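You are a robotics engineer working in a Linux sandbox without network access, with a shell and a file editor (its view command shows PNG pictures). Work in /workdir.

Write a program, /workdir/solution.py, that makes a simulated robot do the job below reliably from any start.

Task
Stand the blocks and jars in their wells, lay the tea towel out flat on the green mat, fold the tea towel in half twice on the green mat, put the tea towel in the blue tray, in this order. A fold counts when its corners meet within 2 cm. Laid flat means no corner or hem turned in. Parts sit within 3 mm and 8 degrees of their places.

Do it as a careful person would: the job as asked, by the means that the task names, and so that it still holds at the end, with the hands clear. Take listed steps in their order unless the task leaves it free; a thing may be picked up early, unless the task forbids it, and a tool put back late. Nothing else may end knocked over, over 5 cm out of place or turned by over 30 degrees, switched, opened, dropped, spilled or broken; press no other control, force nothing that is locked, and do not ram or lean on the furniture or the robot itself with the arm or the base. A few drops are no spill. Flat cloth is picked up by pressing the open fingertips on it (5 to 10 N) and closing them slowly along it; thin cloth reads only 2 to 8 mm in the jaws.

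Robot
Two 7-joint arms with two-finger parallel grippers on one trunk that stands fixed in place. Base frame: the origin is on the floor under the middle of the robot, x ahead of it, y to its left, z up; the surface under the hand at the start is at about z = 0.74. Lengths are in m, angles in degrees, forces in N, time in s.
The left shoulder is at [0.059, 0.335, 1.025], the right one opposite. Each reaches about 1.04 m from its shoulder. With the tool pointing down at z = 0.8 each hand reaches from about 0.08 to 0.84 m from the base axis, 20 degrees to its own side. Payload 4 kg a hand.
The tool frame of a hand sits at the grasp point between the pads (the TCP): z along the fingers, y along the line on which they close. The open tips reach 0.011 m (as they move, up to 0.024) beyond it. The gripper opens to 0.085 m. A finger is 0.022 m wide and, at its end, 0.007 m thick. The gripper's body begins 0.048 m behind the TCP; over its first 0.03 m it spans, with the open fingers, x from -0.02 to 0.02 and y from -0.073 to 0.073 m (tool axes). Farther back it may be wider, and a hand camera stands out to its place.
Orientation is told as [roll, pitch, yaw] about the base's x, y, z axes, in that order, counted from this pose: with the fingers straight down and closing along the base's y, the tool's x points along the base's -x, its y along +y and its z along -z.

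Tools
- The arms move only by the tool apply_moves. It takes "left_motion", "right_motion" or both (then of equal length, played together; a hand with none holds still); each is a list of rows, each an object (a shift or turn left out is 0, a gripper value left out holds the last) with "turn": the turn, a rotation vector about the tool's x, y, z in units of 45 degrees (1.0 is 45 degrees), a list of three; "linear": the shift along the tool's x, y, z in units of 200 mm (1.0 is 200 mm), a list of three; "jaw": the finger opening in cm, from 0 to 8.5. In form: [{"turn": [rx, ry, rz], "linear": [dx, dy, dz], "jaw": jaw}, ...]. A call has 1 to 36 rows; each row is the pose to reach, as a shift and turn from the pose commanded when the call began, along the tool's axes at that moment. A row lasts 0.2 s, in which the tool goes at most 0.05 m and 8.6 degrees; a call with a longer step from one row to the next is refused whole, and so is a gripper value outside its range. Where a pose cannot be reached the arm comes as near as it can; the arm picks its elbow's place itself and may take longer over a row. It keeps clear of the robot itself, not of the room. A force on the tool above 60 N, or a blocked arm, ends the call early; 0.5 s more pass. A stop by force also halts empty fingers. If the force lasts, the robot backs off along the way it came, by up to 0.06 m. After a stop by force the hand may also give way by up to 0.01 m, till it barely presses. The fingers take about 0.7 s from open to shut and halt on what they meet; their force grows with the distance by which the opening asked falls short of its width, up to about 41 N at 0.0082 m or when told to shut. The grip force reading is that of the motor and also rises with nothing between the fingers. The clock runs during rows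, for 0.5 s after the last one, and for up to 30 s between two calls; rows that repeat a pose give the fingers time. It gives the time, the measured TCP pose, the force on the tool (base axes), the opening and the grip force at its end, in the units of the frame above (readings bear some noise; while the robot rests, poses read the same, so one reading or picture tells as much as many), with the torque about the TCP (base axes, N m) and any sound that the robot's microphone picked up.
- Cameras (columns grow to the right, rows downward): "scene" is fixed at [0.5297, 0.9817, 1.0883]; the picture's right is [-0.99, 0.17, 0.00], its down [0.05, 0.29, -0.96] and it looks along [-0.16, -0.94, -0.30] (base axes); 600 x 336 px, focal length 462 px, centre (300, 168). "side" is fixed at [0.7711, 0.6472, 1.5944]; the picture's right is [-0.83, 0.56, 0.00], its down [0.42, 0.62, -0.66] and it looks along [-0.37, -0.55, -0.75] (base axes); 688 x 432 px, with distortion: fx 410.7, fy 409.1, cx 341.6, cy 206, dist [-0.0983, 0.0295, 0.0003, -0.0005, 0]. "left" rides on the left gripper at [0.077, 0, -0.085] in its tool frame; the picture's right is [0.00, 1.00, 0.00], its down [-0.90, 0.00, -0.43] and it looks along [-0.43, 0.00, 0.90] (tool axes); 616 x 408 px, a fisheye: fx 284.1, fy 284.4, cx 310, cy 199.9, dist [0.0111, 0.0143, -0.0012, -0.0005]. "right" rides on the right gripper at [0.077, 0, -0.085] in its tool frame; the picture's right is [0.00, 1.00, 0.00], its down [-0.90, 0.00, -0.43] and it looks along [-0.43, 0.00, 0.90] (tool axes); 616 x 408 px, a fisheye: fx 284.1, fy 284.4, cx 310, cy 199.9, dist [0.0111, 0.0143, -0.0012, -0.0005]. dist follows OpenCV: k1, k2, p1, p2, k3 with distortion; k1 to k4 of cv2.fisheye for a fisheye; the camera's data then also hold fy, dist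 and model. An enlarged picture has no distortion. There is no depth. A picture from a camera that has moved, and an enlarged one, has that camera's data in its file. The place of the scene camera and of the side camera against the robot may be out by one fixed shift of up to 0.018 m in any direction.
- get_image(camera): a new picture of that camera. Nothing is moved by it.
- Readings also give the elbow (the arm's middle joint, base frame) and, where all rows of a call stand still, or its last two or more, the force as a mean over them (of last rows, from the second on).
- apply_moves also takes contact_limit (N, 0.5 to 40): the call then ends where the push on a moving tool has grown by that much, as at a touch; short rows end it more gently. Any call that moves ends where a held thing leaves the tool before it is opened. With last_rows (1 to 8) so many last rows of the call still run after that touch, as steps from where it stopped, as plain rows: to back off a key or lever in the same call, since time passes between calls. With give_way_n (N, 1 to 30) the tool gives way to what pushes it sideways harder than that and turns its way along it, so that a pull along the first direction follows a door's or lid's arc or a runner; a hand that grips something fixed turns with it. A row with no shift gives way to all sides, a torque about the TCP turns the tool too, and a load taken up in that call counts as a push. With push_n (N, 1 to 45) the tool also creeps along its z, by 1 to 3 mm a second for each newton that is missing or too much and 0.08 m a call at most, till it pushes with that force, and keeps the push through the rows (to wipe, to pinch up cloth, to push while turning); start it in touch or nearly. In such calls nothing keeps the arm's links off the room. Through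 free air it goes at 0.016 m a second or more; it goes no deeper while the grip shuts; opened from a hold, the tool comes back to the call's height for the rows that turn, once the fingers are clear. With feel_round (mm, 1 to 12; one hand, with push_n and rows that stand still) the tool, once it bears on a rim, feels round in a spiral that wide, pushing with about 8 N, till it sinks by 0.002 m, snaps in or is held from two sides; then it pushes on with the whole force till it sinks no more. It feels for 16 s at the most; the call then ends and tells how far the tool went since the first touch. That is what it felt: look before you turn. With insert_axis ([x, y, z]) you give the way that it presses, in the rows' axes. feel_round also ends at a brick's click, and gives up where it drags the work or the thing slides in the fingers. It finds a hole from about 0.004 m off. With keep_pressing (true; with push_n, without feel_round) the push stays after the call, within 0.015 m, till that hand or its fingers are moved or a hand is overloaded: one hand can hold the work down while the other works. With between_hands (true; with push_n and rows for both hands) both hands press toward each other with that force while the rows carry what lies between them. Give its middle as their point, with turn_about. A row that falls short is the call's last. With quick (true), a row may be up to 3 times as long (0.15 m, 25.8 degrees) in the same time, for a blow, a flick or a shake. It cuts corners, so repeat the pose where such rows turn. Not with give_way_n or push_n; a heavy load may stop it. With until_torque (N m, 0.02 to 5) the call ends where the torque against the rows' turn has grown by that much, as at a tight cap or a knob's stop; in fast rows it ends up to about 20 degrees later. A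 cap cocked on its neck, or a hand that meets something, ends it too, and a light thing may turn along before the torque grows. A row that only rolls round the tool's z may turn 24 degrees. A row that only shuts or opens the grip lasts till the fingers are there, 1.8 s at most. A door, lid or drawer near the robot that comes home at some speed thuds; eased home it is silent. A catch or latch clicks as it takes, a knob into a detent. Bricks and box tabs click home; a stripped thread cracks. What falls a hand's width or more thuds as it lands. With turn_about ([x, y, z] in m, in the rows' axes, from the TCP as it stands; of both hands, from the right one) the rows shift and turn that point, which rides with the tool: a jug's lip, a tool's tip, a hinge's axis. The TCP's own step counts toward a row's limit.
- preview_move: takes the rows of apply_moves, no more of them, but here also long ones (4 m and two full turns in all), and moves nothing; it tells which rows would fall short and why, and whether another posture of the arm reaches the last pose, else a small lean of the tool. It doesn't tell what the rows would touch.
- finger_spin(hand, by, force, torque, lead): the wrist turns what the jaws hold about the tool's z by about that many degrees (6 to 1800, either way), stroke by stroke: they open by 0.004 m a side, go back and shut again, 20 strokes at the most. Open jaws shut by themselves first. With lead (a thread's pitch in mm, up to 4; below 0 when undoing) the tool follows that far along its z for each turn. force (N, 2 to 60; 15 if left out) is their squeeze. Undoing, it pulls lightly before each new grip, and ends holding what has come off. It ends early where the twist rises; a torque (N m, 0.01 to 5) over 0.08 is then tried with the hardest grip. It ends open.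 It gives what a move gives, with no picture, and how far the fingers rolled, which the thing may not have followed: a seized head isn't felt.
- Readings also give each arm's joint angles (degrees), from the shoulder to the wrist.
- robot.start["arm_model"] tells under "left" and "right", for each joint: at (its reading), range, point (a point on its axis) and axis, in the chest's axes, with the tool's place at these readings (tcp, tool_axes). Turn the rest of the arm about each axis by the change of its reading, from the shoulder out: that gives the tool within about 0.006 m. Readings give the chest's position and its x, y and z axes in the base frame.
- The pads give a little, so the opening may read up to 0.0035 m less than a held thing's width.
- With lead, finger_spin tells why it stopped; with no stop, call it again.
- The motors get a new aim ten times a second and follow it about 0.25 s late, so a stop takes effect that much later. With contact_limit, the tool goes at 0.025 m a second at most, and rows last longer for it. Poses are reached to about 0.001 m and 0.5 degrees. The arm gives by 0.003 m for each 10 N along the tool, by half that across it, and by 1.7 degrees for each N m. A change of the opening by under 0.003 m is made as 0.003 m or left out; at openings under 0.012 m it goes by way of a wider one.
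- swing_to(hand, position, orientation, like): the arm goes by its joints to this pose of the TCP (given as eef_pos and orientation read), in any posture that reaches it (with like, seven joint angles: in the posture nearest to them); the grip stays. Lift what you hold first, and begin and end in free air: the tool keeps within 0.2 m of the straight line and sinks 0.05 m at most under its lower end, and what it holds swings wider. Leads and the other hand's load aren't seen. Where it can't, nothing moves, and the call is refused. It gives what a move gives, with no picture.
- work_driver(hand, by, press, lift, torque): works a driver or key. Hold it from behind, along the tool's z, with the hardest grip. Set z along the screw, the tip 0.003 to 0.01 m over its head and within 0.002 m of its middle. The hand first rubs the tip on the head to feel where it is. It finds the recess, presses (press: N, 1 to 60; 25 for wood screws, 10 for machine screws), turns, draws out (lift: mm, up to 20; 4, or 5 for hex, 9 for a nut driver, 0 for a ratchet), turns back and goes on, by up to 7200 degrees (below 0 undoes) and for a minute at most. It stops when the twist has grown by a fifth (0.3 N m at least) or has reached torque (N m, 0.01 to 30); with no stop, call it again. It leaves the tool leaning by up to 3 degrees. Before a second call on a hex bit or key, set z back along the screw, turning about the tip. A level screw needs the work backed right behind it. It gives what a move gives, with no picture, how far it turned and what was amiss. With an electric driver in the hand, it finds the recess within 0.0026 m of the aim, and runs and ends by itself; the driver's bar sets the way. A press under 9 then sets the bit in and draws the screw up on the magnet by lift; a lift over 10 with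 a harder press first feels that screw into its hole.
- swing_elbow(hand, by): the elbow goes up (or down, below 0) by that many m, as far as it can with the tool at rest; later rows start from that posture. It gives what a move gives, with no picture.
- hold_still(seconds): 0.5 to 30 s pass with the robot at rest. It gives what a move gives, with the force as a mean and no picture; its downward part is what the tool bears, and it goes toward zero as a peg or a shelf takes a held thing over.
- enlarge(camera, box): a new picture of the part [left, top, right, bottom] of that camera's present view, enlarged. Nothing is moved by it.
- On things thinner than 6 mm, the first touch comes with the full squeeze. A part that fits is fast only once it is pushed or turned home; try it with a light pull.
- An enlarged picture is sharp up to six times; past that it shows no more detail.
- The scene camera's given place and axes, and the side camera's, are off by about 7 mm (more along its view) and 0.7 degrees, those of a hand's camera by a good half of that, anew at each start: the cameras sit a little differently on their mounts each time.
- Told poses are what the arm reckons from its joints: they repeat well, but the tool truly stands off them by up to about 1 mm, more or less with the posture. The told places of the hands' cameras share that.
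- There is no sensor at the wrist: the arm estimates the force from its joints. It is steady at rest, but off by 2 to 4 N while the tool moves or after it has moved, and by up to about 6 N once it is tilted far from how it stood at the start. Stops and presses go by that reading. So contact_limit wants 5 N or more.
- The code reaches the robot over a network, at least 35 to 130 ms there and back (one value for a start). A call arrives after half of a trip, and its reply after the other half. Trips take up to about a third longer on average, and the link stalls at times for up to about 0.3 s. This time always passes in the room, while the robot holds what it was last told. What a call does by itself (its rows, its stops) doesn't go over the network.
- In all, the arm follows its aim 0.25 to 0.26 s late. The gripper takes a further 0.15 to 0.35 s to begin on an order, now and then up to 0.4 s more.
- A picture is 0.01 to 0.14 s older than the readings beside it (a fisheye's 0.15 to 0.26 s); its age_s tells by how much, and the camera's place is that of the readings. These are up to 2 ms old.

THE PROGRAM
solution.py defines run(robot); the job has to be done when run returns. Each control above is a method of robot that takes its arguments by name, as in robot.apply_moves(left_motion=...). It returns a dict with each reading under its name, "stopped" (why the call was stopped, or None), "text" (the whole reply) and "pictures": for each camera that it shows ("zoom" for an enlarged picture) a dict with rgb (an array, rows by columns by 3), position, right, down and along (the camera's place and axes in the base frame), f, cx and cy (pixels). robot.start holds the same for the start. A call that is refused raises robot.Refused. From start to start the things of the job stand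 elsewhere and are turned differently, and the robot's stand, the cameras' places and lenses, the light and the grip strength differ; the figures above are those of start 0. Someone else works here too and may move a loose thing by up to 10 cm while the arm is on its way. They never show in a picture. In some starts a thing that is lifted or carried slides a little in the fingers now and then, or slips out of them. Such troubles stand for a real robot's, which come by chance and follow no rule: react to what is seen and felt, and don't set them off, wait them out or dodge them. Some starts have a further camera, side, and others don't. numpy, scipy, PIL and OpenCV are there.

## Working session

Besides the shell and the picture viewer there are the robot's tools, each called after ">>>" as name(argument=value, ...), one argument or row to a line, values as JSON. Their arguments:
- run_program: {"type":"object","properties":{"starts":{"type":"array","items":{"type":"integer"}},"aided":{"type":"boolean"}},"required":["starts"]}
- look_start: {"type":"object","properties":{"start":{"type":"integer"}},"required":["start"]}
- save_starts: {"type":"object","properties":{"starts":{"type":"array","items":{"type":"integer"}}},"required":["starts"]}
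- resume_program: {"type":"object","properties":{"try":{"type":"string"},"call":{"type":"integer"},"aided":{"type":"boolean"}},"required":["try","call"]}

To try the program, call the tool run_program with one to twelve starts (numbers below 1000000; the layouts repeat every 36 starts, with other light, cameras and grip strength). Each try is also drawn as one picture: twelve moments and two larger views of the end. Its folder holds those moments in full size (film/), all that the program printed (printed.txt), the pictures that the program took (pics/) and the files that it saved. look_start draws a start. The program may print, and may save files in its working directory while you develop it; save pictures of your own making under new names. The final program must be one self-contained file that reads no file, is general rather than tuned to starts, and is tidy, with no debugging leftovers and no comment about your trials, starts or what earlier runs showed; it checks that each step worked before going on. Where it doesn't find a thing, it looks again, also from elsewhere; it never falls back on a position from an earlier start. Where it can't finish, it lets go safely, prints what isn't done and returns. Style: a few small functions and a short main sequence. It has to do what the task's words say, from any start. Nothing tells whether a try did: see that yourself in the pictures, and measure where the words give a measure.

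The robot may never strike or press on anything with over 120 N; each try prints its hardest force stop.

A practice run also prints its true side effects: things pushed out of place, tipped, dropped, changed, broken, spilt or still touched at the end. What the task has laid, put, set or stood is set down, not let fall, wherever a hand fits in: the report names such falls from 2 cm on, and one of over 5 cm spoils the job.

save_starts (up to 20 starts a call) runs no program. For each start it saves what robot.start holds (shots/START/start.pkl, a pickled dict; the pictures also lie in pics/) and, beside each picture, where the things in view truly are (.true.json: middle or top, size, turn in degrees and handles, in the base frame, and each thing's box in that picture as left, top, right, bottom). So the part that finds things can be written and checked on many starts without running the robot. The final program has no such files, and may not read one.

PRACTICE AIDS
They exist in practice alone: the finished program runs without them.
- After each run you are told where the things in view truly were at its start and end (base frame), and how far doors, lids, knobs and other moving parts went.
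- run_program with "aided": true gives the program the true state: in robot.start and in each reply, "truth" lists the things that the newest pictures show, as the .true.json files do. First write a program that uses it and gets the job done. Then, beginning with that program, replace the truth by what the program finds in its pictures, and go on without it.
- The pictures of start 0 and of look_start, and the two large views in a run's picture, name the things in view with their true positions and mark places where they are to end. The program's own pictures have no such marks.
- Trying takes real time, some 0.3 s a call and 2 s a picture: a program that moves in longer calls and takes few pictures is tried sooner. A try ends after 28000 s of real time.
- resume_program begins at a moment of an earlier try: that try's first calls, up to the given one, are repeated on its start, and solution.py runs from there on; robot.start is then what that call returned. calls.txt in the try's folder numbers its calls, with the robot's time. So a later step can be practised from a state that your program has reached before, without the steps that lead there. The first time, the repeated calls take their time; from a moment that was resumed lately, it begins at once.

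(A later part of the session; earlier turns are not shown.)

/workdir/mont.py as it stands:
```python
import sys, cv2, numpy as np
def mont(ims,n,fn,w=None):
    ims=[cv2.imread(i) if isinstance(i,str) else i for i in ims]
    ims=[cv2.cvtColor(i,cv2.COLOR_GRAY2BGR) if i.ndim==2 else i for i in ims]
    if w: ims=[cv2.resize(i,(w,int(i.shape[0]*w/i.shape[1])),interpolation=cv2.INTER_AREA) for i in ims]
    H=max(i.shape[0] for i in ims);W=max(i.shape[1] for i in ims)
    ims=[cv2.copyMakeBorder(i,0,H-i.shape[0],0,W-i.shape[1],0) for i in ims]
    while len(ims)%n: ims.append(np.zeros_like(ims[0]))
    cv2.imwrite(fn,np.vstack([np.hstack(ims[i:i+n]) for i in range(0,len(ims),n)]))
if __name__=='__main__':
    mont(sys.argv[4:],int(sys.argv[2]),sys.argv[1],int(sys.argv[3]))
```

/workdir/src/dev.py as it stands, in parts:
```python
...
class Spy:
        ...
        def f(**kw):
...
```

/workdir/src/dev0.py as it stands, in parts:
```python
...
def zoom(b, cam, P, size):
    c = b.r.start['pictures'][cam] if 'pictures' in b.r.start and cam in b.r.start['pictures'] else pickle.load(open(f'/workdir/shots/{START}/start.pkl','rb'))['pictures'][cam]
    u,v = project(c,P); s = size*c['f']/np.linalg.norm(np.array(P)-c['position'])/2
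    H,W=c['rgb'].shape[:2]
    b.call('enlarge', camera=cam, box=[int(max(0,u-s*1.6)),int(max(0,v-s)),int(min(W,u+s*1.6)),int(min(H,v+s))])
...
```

```bash
cd /workdir; for R in runs/018_*; do echo "--- $R"; grep -v "^#" $R/log.txt | grep -v "^  \|^TOWEL\|Traceb\|^$" | cut -c1-150 | tail -n +2 | tail -8; done; python3 mont.py v/m.png 6 320 $(ls runs/018_start*/*.jpg | head -30); ls runs/018_start*/*.jpg | head -30 | sed 's/runs.018_//' | tr '\n' ' '
```

```text
--- runs/018_start0
CAL [-0.2229, -0.3284, -0.2825] [0.0002, 0.0003, 0.0043, 0.5017, 0.0706, -0.0973] 0.0001
SEE 30 area 0.24 tips [1.0, 0.27, 1.04, 0.08, -0.4, 0.53] motifs 4 open False
SEE 39 area 0.28 tips [0.84, -0.26, 0.0] motifs 4 open False
SEE 55 area 0.47 tips [1.05, 1.15, -0.2] motifs 8 open False
w.flatten(); log('== FLAT'); w.fold_across(t); t=w.survey(); log('== FOLD1'); w.fold_again(t); w.survey(); log('== FOLD2'); w.into_tray()
<run_path>.Trouble: the towel's next corner does not show
--- runs/018_start1
CAL [0.0808, -0.001, -0.0047] [-0.0021, 0.0001, 0.0022, 0.4024, 0.1198, -0.1011] 0.0002
SEE 30 area 0.24 tips [1.0, -0.2, 1.0, 0.12, 0.1, 0.01] motifs 5 open False
SEE 39 area 0.19 tips [-0.03, -0.45, -0.89] motifs 2 open False
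SEE 55 area 0.26 tips [-0.87, 1.15, -0.26] motifs 3 open False
w.flatten(); log('== FLAT'); w.fold_across(t); t=w.survey(); log('== FOLD1'); w.fold_again(t); w.survey(); log('== FOLD2'); w.into_tray()
<run_path>.Trouble: the towel's next corner does not show
--- runs/018_start2
SEE 39 area 0.32 tips [1.0, -0.64, 0.0, 0.52, -0.68, 0.4] motifs 4 open False
SEE 55 area 0.54 tips [1.15, 1.1, -0.22, 0.06, 0.39] motifs 9 open False
SEE 73 area 0.86 tips [1.06, 0.62, -0.02, 1.15] motifs 15 open False
SEE 93 area 0.85 tips [0.04, 0.75, -0.53, 0.86] motifs 14 open False
SEE 113 area 0.83 tips [0.12, -0.13, -0.64, 0.63] motifs 14 open False
SEE 123 area 0.27 tips [-0.8, -0.25, 0.37, 0.15] motifs 3 open False
on.py", line 645, in release
<run_path>.Trouble: the arm did not arrive (fell short)
--- runs/018_start21
CAL [-0.5419, -0.5629, -0.1864] [0.0059, -0.0036, -0.0003, 0.6022, 0.17, -0.0852] 0.0003
SEE 30 area 0.23 tips [1.0, 0.17, -0.04, 1.0, -0.12, -0.73, 0.06] motifs 4 open False
olution.py", line 641, in rise
<run_path>.Trouble: the arm did not arrive (stopped in row 3 (left hand): the held thing left the tool; the commanded pose is now the measured one)
--- runs/018_start22
CAL [-0.1946, -0.2523, -0.3762] [-0.0031, -0.0002, -0.0008, 0.6032, 0.0209, 0.0091] 0.0002
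SEE 30 area 0.24 tips [0.27, -0.37, -0.1, 1.0, -0.36, -0.24, 0.35] motifs 2 open False
SEE 39 area 0.27 tips [-0.68, 0.09, -0.06, 0.08] motifs 3 open False
on.py", line 645, in release
<run_path>.Trouble: the arm did not arrive (fell short)
--- runs/018_start28
CAL [0.0472, -0.0787, -0.1487] [0.0023, 0.0036, -0.0018, 0.452, 0.1703, -0.0393] 0.0002
SEE 30 area 0.23 tips [-0.05, 1.04, 0.12, -1.26, 0.26, 0.82, 0.0] motifs 2 open False
SEE 39 area 0.25 tips [-0.12, -0.15, -0.43, 1.0, -0.4] motifs 5 open False
SEE 55 area 0.29 tips [1.15, 1.15, -0.19, -1.24] motifs 4 open False
w.flatten(); log('== FLAT'); w.fold_across(t); t=w.survey(); log('== FOLD1'); w.fold_again(t); w.survey(); log('== FOLD2'); w.into_tray()
<run_path>.Trouble: the towel's next corner does not show
--- runs/018_start32
CAL [0.198, 0.1837, 0.4261] [-0.0041, 0.001, 0.0013, 0.5017, 0.1191, -0.1072] 0.0003
SEE 30 area 0.26 tips [1.0, 1.08, 0.04, 0.18, 0.01] motifs 4 open False
SEE 39 area 0.15 tips [0.62, 0.15, 0.18] motifs 3 open False
ch
<run_path>.Trouble: the arm did not arrive (fell short)
--- runs/018_start4
CAL [0.1054, 0.1438, -0.2825] [-0.004, 0.0002, 0.0041, 0.4018, 0.0196, -0.1531] 0.0002
SEE 30 area 0.23 tips [0.48, -0.12, 1.0, 0.0, -0.47, 0.05] motifs 4 open False
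SEE 39 area 0.17 tips [0.73, -0.05, -0.23, 0.06, 0.65] motifs 2 open False
on.py", line 645, in release
<run_path>.Trouble: the arm did not arrive (fell short)
start0/t030.jpg start0/t039.jpg start0/t055.jpg start1/t030.jpg start1/t039.jpg start1/t055.jpg start2/t030.jpg start2/t039.jpg start2/t055.jpg start2/t073.jpg start2/t093.jpg start2/t113.jpg start2/t123.jpg start21/t030.jpg start22/t030.jpg start22/t039.jpg start28/t030.jpg start28/t039.jpg start28/t055.jpg start32/t030.jpg start32/t039.jpg start4/t030.jpg start4/t039.jpg 
```

View /workdir/v/m.png

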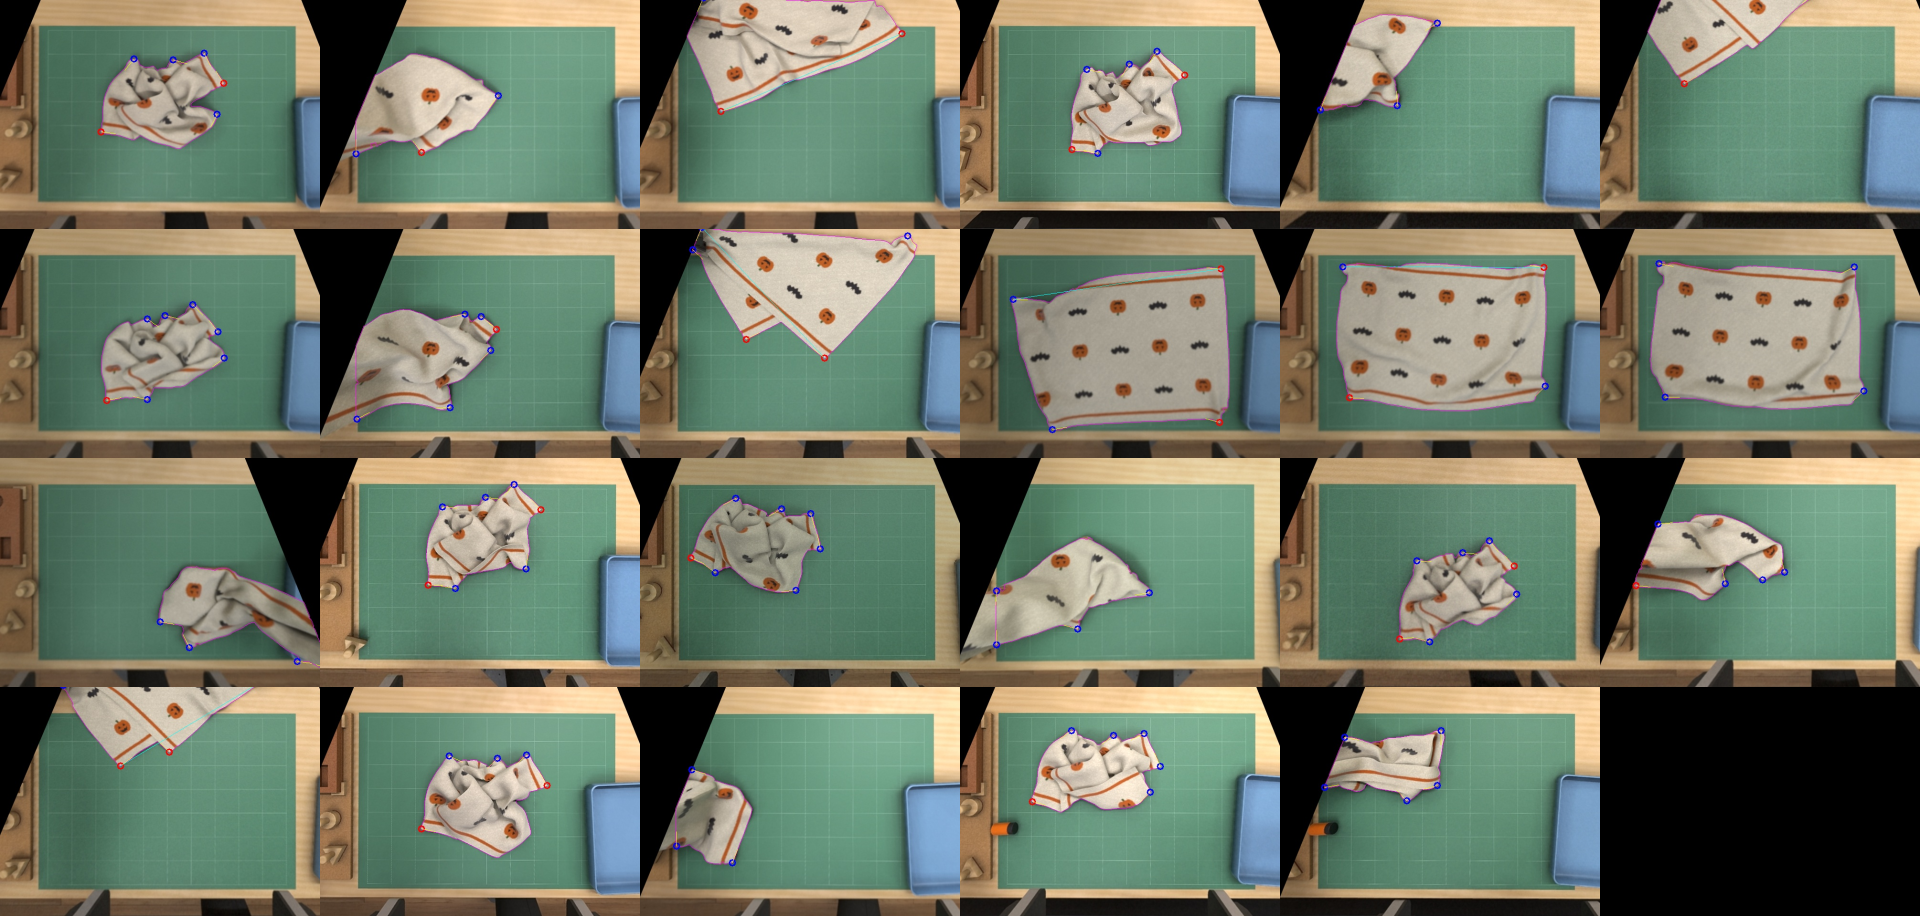

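```bash
cd /workdir && sed -n '30,70p' runs/018_start32/log.txt | cut -c1-260 | sed 's/F\[[^]]*\]//g'; grep -h "short" runs/018_start{2,4,22}/log.txt | sed 's/F\[[^]]*\]//g' | cut -c1-330; grep -B3 "left the tool" runs/018_start21/log.txt | head -4 | cut -c1-250
```

```text
# 28 swing_to 3s 73.0 r [0.4495 -0.3998 0.9699] [0.1 0.1 -179.9]  w0.0853 g0 e[0.18 -0.36 1.43]  
# 29 swing_to 4s 76.5 l [0.5018 0.1185 1.0486] [0.0 -0.1 180.0]  w0.0853 g0 e[0.22 0.26 1.41]  
# 30 enlarge 2s    
SEE 30 area 0.26 tips [1.0, 1.08, 0.04, 0.18, 0.01] motifs 4 open False
TOWEL [[535 -7 741] [578 121 741] [445 214 741] [431 88 743]] 0.27 0.812
# 31 swing_to 3s 79.1 l [0.4473 0.2231 0.8999] [0.2 -0.1 167.9]  w0.0853 g0 e[0.22 0.3 1.41]  
# 32 mv 2s 80.6 l [0.4482 0.2226 0.8221] [-0.3 0.1 168.0]  w0.0504 g0 e[0.27 0.28 1.39]  
# 33 mv 2s 81.6 l [0.4481 0.223 0.7719] [0.2 -0.2 167.9]  w0.0504 g0 e[0.31 0.27 1.36]  
# 34 mv 4s 82.6 l [0.4479 0.2229 0.7636] [-0.1 0.4 168.0]  w0.0504 g1 e[0.31 0.27 1.36]  
# 35 mv 9s 84.7 l [0.4447 0.1965 0.7659] [0.1 0.5 168.2]  w0.0044 g20 e[0.31 0.25 1.35]  
# 36 mv 6s 85.9 l [0.4434 0.1983 0.8605] [0.0 0.1 168.1]  w0.0036 g39 e[0.24 0.27 1.4]  
# 37 mv 29s 92.3 l [0.4695 0.3458 0.9796] [0.2 0.1 179.8]  w0.0036 g39 e[0.19 0.33 1.43]  
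# 38 swing_to 12s 95.5 r [0.5015 0.0191 1.0462] [0.1 0.1 -179.9]  w0.0853 g0 e[0.26 -0.18 1.36]  
# 39 enlarge 2s    
SEE 39 area 0.15 tips [0.62, 0.15, 0.18] motifs 3 open False
TOWEL [[456 286 741] [571 371 742] [478 346 953] [425 366 800]] 0.15 0.985
# 40 swing_to REFUSED it found no way there; nothing moved
# 41 mv 7s 97.9 r [0.4802 0.2636 0.9038] [-4.2 7.7 -174.9]  w0.0504 g0 e[0.27 -0.03 1.22]  
# 42 mv 6s 98.8 r [0.478 0.265 0.8635] [-3.3 6.9 -174.6]  w0.0504 g0 e[0.28 -0.02 1.21]  ['right hand out of reach, approached as far as the arm can: row 2 (row 2: the arm would meet the other arm; short by 0.043 m and 2.0 degrees)']
ch
    self.touch_down(pinches)
    ~~~~~~~~~~~~~~~^^^^^^^^^
  File "solution.py", line 617, in touch_down
    self.arms.travel(hand, reachable(hand, poses[hand].moved(0.06 * UP)))
    ~~~~~~~~~~~~~~~~^^^^^^^^^^^^^^^^^^^^^^^^^^^^^^^^^^^^^^^^^^^^^^^^^^^^^
  File "solution.py", line 222, in travel
    self.go({hand: pose})
    ~~~~~~~^^^^^^^^^^^^^^
  File "solution.py", line 201, in go
    raise Trouble(f"the arm did not arrive ({stopped})")
<run_path>.Trouble: the arm did not arrive (fell short)

# 134 mv 10s 288.2 l [0.4234 0.2244 0.7728] [1.7 1.0 179.4]  w0.0352 g0 e[0.3 0.29 1.37] | r [0.4231 -0.1706 0.7751] [-2.1 1.0 -178.8]  w0.0352 g0 e[0.28 -0.22 1.37]  ["left hand out of reach, approached as far as the arm can: row 1 (row 1: the arm can't take that pose from this posture; short by 0.0 m and 3.0 degrees", "right h
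<run_path>.Trouble: the arm did not arrive (fell short)
<run_path>.Trouble: the arm did not arrive (fell short)
<run_path>.Trouble: the arm did not arrive (fell short)
# 33 mv 2s 83.7 l [0.5848 0.2616 0.7721] [-0.1 0.0 177.5] F[0.3 -0.6 1.2] w0.0505 g0 e[0.37 0.3 1.31]  
# 34 mv 4s 84.9 l [0.5861 0.2605 0.7636] [0.1 0.1 177.4] F[-2.7 0.4 4.5] w0.0505 g1 e[0.37 0.3 1.3]  
# 35 mv 9s 87.0 l [0.5864 0.2335 0.7664] [0.4 0.7 177.5] F[-1.6 -1.7 9.1] w0.0227 g3 e[0.37 0.28 1.3]  
# 36 mv 6s 88.2 l [0.5847 0.2349 0.8606] [0.2 0.5 177.4] F[-0.8 -0.4 -0.2] w0.0000 g25 e[0.33 0.29 1.35] stopped in row 3 (left hand): the held thing left the tool; the comman 
```

View /workdir/runs/018_start32/film.png

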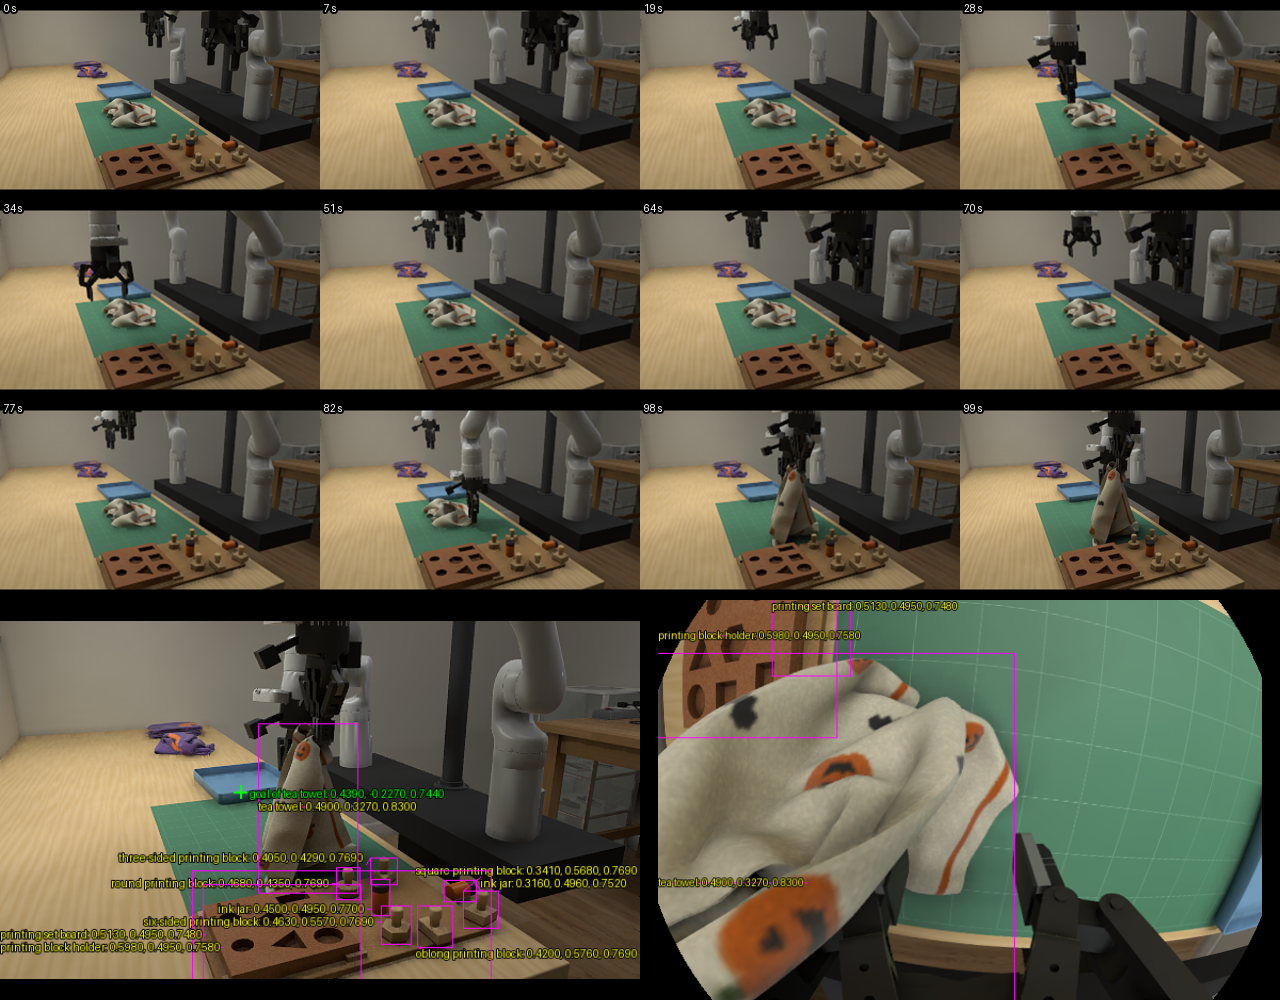

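```bash
cd /workdir && for s in 2 4 22; do grep "^#" runs/018_start$s/log.txt | tail -4 | cut -c1-520; echo; done; grep -A12 "^# 35 " runs/018_start21/log.txt | head -3 | cut -c1-200; tail -3 runs/018_start2/calls.txt | cut -c1-900
```

```text
# 132 get_image 1s    
# 133 mv 21s 285.3 l [0.419 0.2339 0.7703] [0.6 0.7 -179.9] F[0.6 -22.2 0.8] w0.0037 g24 e[0.3 0.29 1.37] | r [0.4199 -0.1805 0.7733] [-0.8 0.9 -179.9] F[1.5 22.6 6.5] w0.0052 g23 e[0.28 -0.22 1.36]  
# 134 mv 10s 288.2 l [0.4234 0.2244 0.7728] [1.7 1.0 179.4] F[0.5 0.7 -0.1] w0.0352 g0 e[0.3 0.29 1.37] | r [0.4231 -0.1706 0.7751] [-2.1 1.0 -178.8] F[-0.1 -0.1 1.4] w0.0352 g0 e[0.28 -0.22 1.37]  ["left hand out of reach, approached as far as the arm can: row 1 (row 1: the arm can't take that pose from this posture; short by 0.0 m and 3.0 degrees", "right hand out of reach, approached as far as the arm can: row 1 (row 1: the arm can't take that pose from this posture; short by 0.0 m and 4.0 degree"]
# 135 mv 3s 289.2 l [0.4142 0.2477 0.8283] [1.8 1.1 179.5] F[0.1 0.6 0.2] w0.0352 g0 e[0.25 0.31 1.4] | r [0.4152 -0.1951 0.8284] [-2.2 1.1 -178.9] F[0.4 -0.8 0.7] w0.0352 g0 e[0.24 -0.25 1.4]  

# 48 get_image 3s    
# 49 mv 33s 118.7 l [0.6999 0.2525 0.7698] [0.3 -0.3 179.1] F[-0.1 -20.5 0.2] w0.0053 g31 e[0.42 0.28 1.23] | r [0.6972 -0.1617 0.7701] [-0.5 -0.1 -179.6] F[0.1 20.8 1.1] w0.0036 g30 e[0.42 -0.22 1.22]  
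# 50 mv 12s 120.7 r [0.6972 -0.1618 0.7699] [-0.3 -0.2 -179.7] F[-0.8 -0.9 1.3] w0.0355 g0 e[0.42 -0.22 1.21]  
# 51 mv 5s 121.7 r [0.6985 -0.1796 0.8258] [1.2 -0.4 179.8] F[0.0 -0.9 -0.7] w0.0355 g0 e[0.41 -0.23 1.24]  

# 48 get_image 2s    
# 49 mv 68s 117.3 l [0.8044 0.2304 0.7726] [1.7 8.0 179.7] F[-1.2 -14.2 3.6] w0.0048 g36 e[0.46 0.28 1.15] | r [0.8034 -0.1846 0.7723] [-2.4 8.9 180.0] F[0.8 15.8 2.0] w0.0080 g13 e[0.46 -0.26 1.15]  
# 50 mv 19s 119.4 r [0.8033 -0.1852 0.7718] [-2.5 8.9 179.8] F[0.2 -0.2 1.0] w0.0355 g0 e[0.46 -0.26 1.15]  
# 51 mv 5s 120.4 r [0.8042 -0.1992 0.8276] [-1.2 9.7 -179.9] F[0.8 -1.8 1.9] w0.0355 g0 e[0.45 -0.26 1.18]  

# 35 mv 9s 87.0 l [0.5864 0.2335 0.7664] [0.4 0.7 177.5] F[-1.6 -1.7 9.1] w0.0227 g3 e[0.37 0.28 1.3]  
# 36 mv 6s 88.2 l [0.5847 0.2349 0.8606] [0.2 0.5 177.4] F[-0.8 -0.4 -0.2] w0.0000 g25 e[0.33 0.29 1.35] stopped in row 3 (left hand): the held thing left the tool; the comman 
olution.py", line 641, in rise
133 285.3 s apply_moves
134 288.2 s apply_moves
135 289.2 s apply_moves
```

```bash
cd /workdir && grep "^TOWEL\|^SEE" runs/018_start2/log.txt | cut -c1-120 | tail -14; python3 - <<'E'
import cv2,glob
from mont import mont
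fs=sorted(glob.glob('runs/018_start2/pics/*zoom.png')); print([f.split('/')[-1] for f in fs][-6:])
mont([cv2.resize(cv2.imread(f),None,fx=1.4,fy=1.4,interpolation=cv2.INTER_CUBIC)[100:760] for f in fs[-4:-2]],2,'v/m.png')
E
sed -n '/^# 56 /,/^# 94 /p' runs/018_start2/log.txt | grep "^# .. mv" | sed 's/ e\[[^]]*\]//g' | cut -c1-200
```

```text
SEE 55 area 0.54 tips [1.15, 1.1, -0.22, 0.06, 0.39] motifs 9 open False
TOWEL [[758 -213 741] [561 146 742] [753 235 743] [521 -19 741]] 0.55 0.773
TOWEL hang [[821 -174 818] [882 222 848] [804 186 1070] [802 -131 1051]] 0.14 1.102
SEE 73 area 0.86 tips [1.06, 0.62, -0.02, 1.15] motifs 15 open False
TOWEL [[709 -179 741] [633 244 741] [399 152 743] [411 -174 741]] 0.86 0.768
TOWEL hang [[373 -149 1050] [372 197 1068] [391 209 841] [359 -168 812]] 0.23 1.087
SEE 93 area 0.85 tips [0.04, 0.75, -0.53, 0.86] motifs 14 open False
TOWEL [[712 -186 741] [716 227 741] [463 192 743] [452 -162 741]] 0.85 0.77
TOWEL hang [[371 -144 1051] [373 195 1083] [379 201 851] [338 -163 814]] 0.18 1.097
SEE 113 area 0.83 tips [0.12, -0.13, -0.64, 0.63] motifs 14 open False
TOWEL [[702 -143 741] [722 231 748] [451 211 741] [445 -158 741]] 0.83 0.769
SEE 123 area 0.27 tips [-0.8, -0.25, 0.37, 0.15] motifs 3 open False
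TOWEL [[448 -179 972] [538 -39 758] [547 -53 741] [475 -188 741]] 0.19 0.983
TOWEL hang [[743 -190 1038] [802 190 988] [869 225 930] [779 -109 798]] 0.18 1.067
['051_zoom.png', '072_zoom.png', '093_zoom.png', '116_zoom.png', '139_zoom.png', '151_zoom.png']
# 57 mv 13s 132.8 r [0.5501 0.0001 0.8229] [-0.2 0.1 142.0] F[-0.1 -0.3 1.3] w0.0503 g0  
# 58 mv 8s 133.8 r [0.5486 0.0001 0.7718] [0.0 0.0 142.3] F[0.6 0.1 1.9] w0.0503 g0  
# 59 mv 11s 134.8 r [0.5491 -0.0001 0.7629] [-0.1 0.1 142.3] F[-0.8 0.0 5.2] w0.0503 g0  
# 60 mv 15s 137.0 r [0.5661 0.0203 0.766] [-0.2 0.1 141.8] F[-0.2 -1.7 9.4] w0.0056 g3  
# 61 mv 14s 138.4 l [0.7529 0.2351 0.8497] [0.2 1.0 -180.0] F[-1.6 0.6 -0.6] w0.0041 g19 | r [0.5647 0.0194 0.84] [0.3 0.2 141.8] F[-0.1 -0.3 0.6] w0.0022 g24  
# 62 mv 21s 141.9 l [0.7931 0.1885 1.094] [5.3 24.8 -179.3] F[-0.3 -6.8 -0.7] w0.0041 g20 | r [0.7934 -0.1373 1.0928] [-7.7 25.3 179.1] F[-0.8 7.5 1.4] w0.0022 g24  
# 65 mv 35s 149.7 l [0.407 0.1901 0.7707] [0.9 0.2 -179.8] F[-0.6 -17.9 -0.8] w0.0044 g21 | r [0.407 -0.1382 0.7717] [-0.9 0.5 -179.8] F[0.2 19.2 1.1] w0.0030 g23  
# 66 mv 8s 151.1 l [0.4042 0.2265 0.7676] [-0.4 -0.3 -179.2] F[-0.9 1.3 -0.5] w0.0503 g0 | r [0.4052 -0.1749 0.7695] [0.4 -0.2 179.5] F[-0.1 0.4 0.8] w0.0503 g0  
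# 67 mv 3s 152.1 l [0.4039 0.2265 0.8282] [-0.5 -0.2 -179.2] F[-0.6 1.4 -1.5] w0.0503 g0 | r [0.4044 -0.1752 0.8294] [0.5 0.0 179.4] F[0.1 0.6 0.5] w0.0503 g0  
# 68 mv 2s 153.2 r [0.4051 -0.1753 0.9005] [0.5 -0.1 179.4] F[-0.1 0.4 2.0] w0.0503 g0  
# 70 mv 1s 157.2 l [0.4037 0.226 0.9005] [-0.5 -0.3 -179.2] F[-0.6 1.0 -0.3] w0.0503 g0  
# 72 mv 2s 162.3 l [0.5529 0.0206 1.0483] [0.0 -0.1 -179.6] F[-0.2 1.6 -1.7] w0.0851 g0  
# 75 mv 1s 165.7 l [0.64 0.2258 0.8231] [-0.1 -0.1 -171.7] F[-1.2 1.4 -0.6] w0.0503 g0  
# 77 mv 1s 170.3 r [0.7007 -0.1485 0.8235] [-0.3 0.2 177.0] F[0.7 -0.5 0.4] w0.0503 g0  
# 78 mv 3s 171.3 l [0.6397 0.2263 0.7718] [0.1 0.1 -171.7] F[0.0 1.5 1.2] w0.0503 g0 | r [0.6997 -0.147 0.7712] [0.0 -0.3 177.0] F[0.2 -0.8 2.4] w0.0503 g0  
# 79 mv 4s 172.3 l [0.6394 0.2263 0.7628] [0.2 0.2 -171.7] F[-0.1 1.5 1.0] w0.0503 g0 | r [0.7007 -0.147 0.7629] [0.1 0.2 177.5] F[-0.4 -0.2 3.0] w0.0503 g0  
# 80 mv 18s 175.8 l [0.645 0.199 0.7662] [0.3 0.4 -171.6] F[-0.6 1.6 9.6] w0.0070 g16 | r [0.704 -0.1224 0.7661] [0.1 0.5 177.2] F[1.9 -0.8 9.3] w0.0037 g4  
# 81 mv 8s 177.1 l [0.6433 0.2007 0.8377] [0.0 0.1 -171.6] F[0.7 1.0 -0.3] w0.0037 g6 | r [0.7018 -0.1223 0.8387] [0.2 0.1 177.3] F[0.7 -1.0 1.0] w0.0033 g3  
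# 82 mv 19s 181.2 l [0.3621 0.1951 1.0922] [-2.0 -4.8 -179.9] F[0.2 0.4 0.1] w0.0037 g7 | r [0.3618 -0.1467 1.0914] [0.5 -0.8 -179.9] F[1.1 0.2 1.7] w0.0033 g3  
# 85 mv 27s 189.1 l [0.703 0.1973 0.7699] [0.0 0.2 -180.0] F[-0.9 -1.0 0.5] w0.0037 g6 | r [0.704 -0.1433 0.7699] [0.0 0.3 -179.8] F[-0.4 -0.3 1.0] w0.0033 g3  
# 86 mv 3s 190.5 l [0.7033 0.2217 0.7694] [0.1 0.3 -180.0] F[1.1 0.9 -0.8] w0.0500 g0 | r [0.704 -0.168 0.7688] [0.0 0.3 -179.8] F[-0.6 -0.2 0.8] w0.0496 g0  
# 87 mv 1s 191.6 l [0.7029 0.222 0.8289] [0.0 0.3 -179.9] F[-1.2 0.9 -1.0] w0.0500 g0 | r [0.7037 -0.1682 0.8279] [0.0 0.3 -179.8] F[0.2 1.2 -0.2] w0.0496 g0  
# 88 mv 1s 192.6 r [0.7037 -0.1682 0.901] [0.0 0.4 -179.8] F[0.5 -0.7 0.4] w0.0496 g0  
# 90 mv 1s 197.1 l [0.703 0.2219 0.9005] [0.0 0.4 -179.9] F[-0.6 1.2 0.3] w0.0500 g0  
# 92 mv 1s 200.4 l [0.5535 0.0213 1.0482] [-0.1 0.1 -179.9] F[0.6 1.9 -1.5] w0.0851 g0  
```

View /workdir/v/m.png

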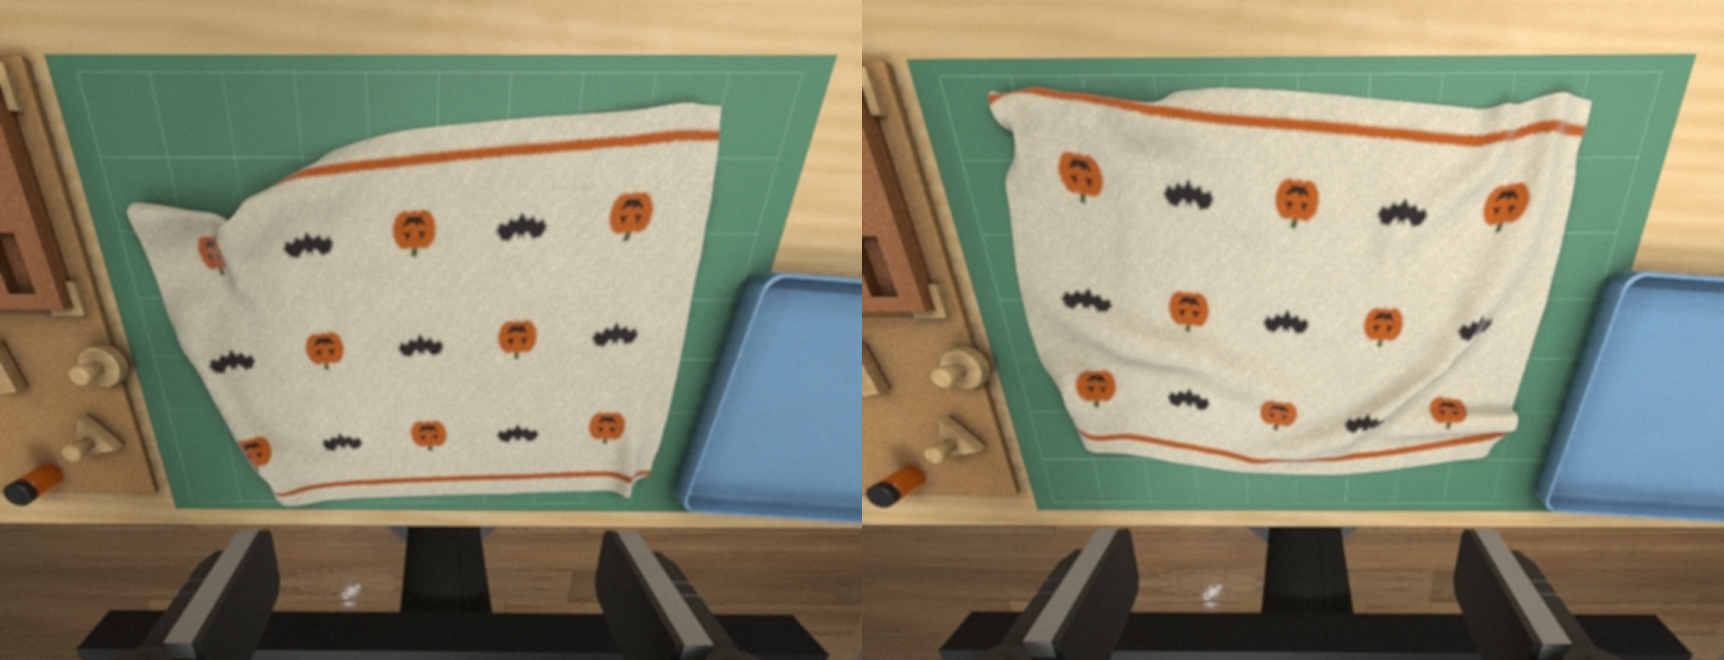

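```bash
cd /workdir && ls runs/018_start2/pics | grep -v zoom | tr '\n' ' '; python3 - <<'E'
import cv2,glob
from mont import mont
fs=[f for f in sorted(glob.glob('runs/018_start2/pics/*.png')) if 'zoom' not in f and not f.split('/')[-1].startswith('000')]
print(fs)
ims=[cv2.imread(f) for f in fs]; print([i.shape for i in ims])
mont([cv2.resize(i,None,fx=1.4,fy=1.4,interpolation=cv2.INTER_CUBIC) for i in ims[:4]],2,'v/m.png')
E
```

```text
000_left.json 000_left.png 000_right.json 000_right.png 000_scene.json 000_scene.png 000_side.json 000_side.png 063_side.json 063_side.png 082_side.json 082_side.png 106_side.json 106_side.png 129_side.json 129_side.png 161_side.json 161_side.png ['runs/018_start2/pics/063_side.png', 'runs/018_start2/pics/082_side.png', 'runs/018_start2/pics/106_side.png', 'runs/018_start2/pics/129_side.png', 'runs/018_start2/pics/161_side.png']
[(432, 688, 3), (432, 688, 3), (432, 688, 3), (432, 688, 3), (432, 688, 3)]
```

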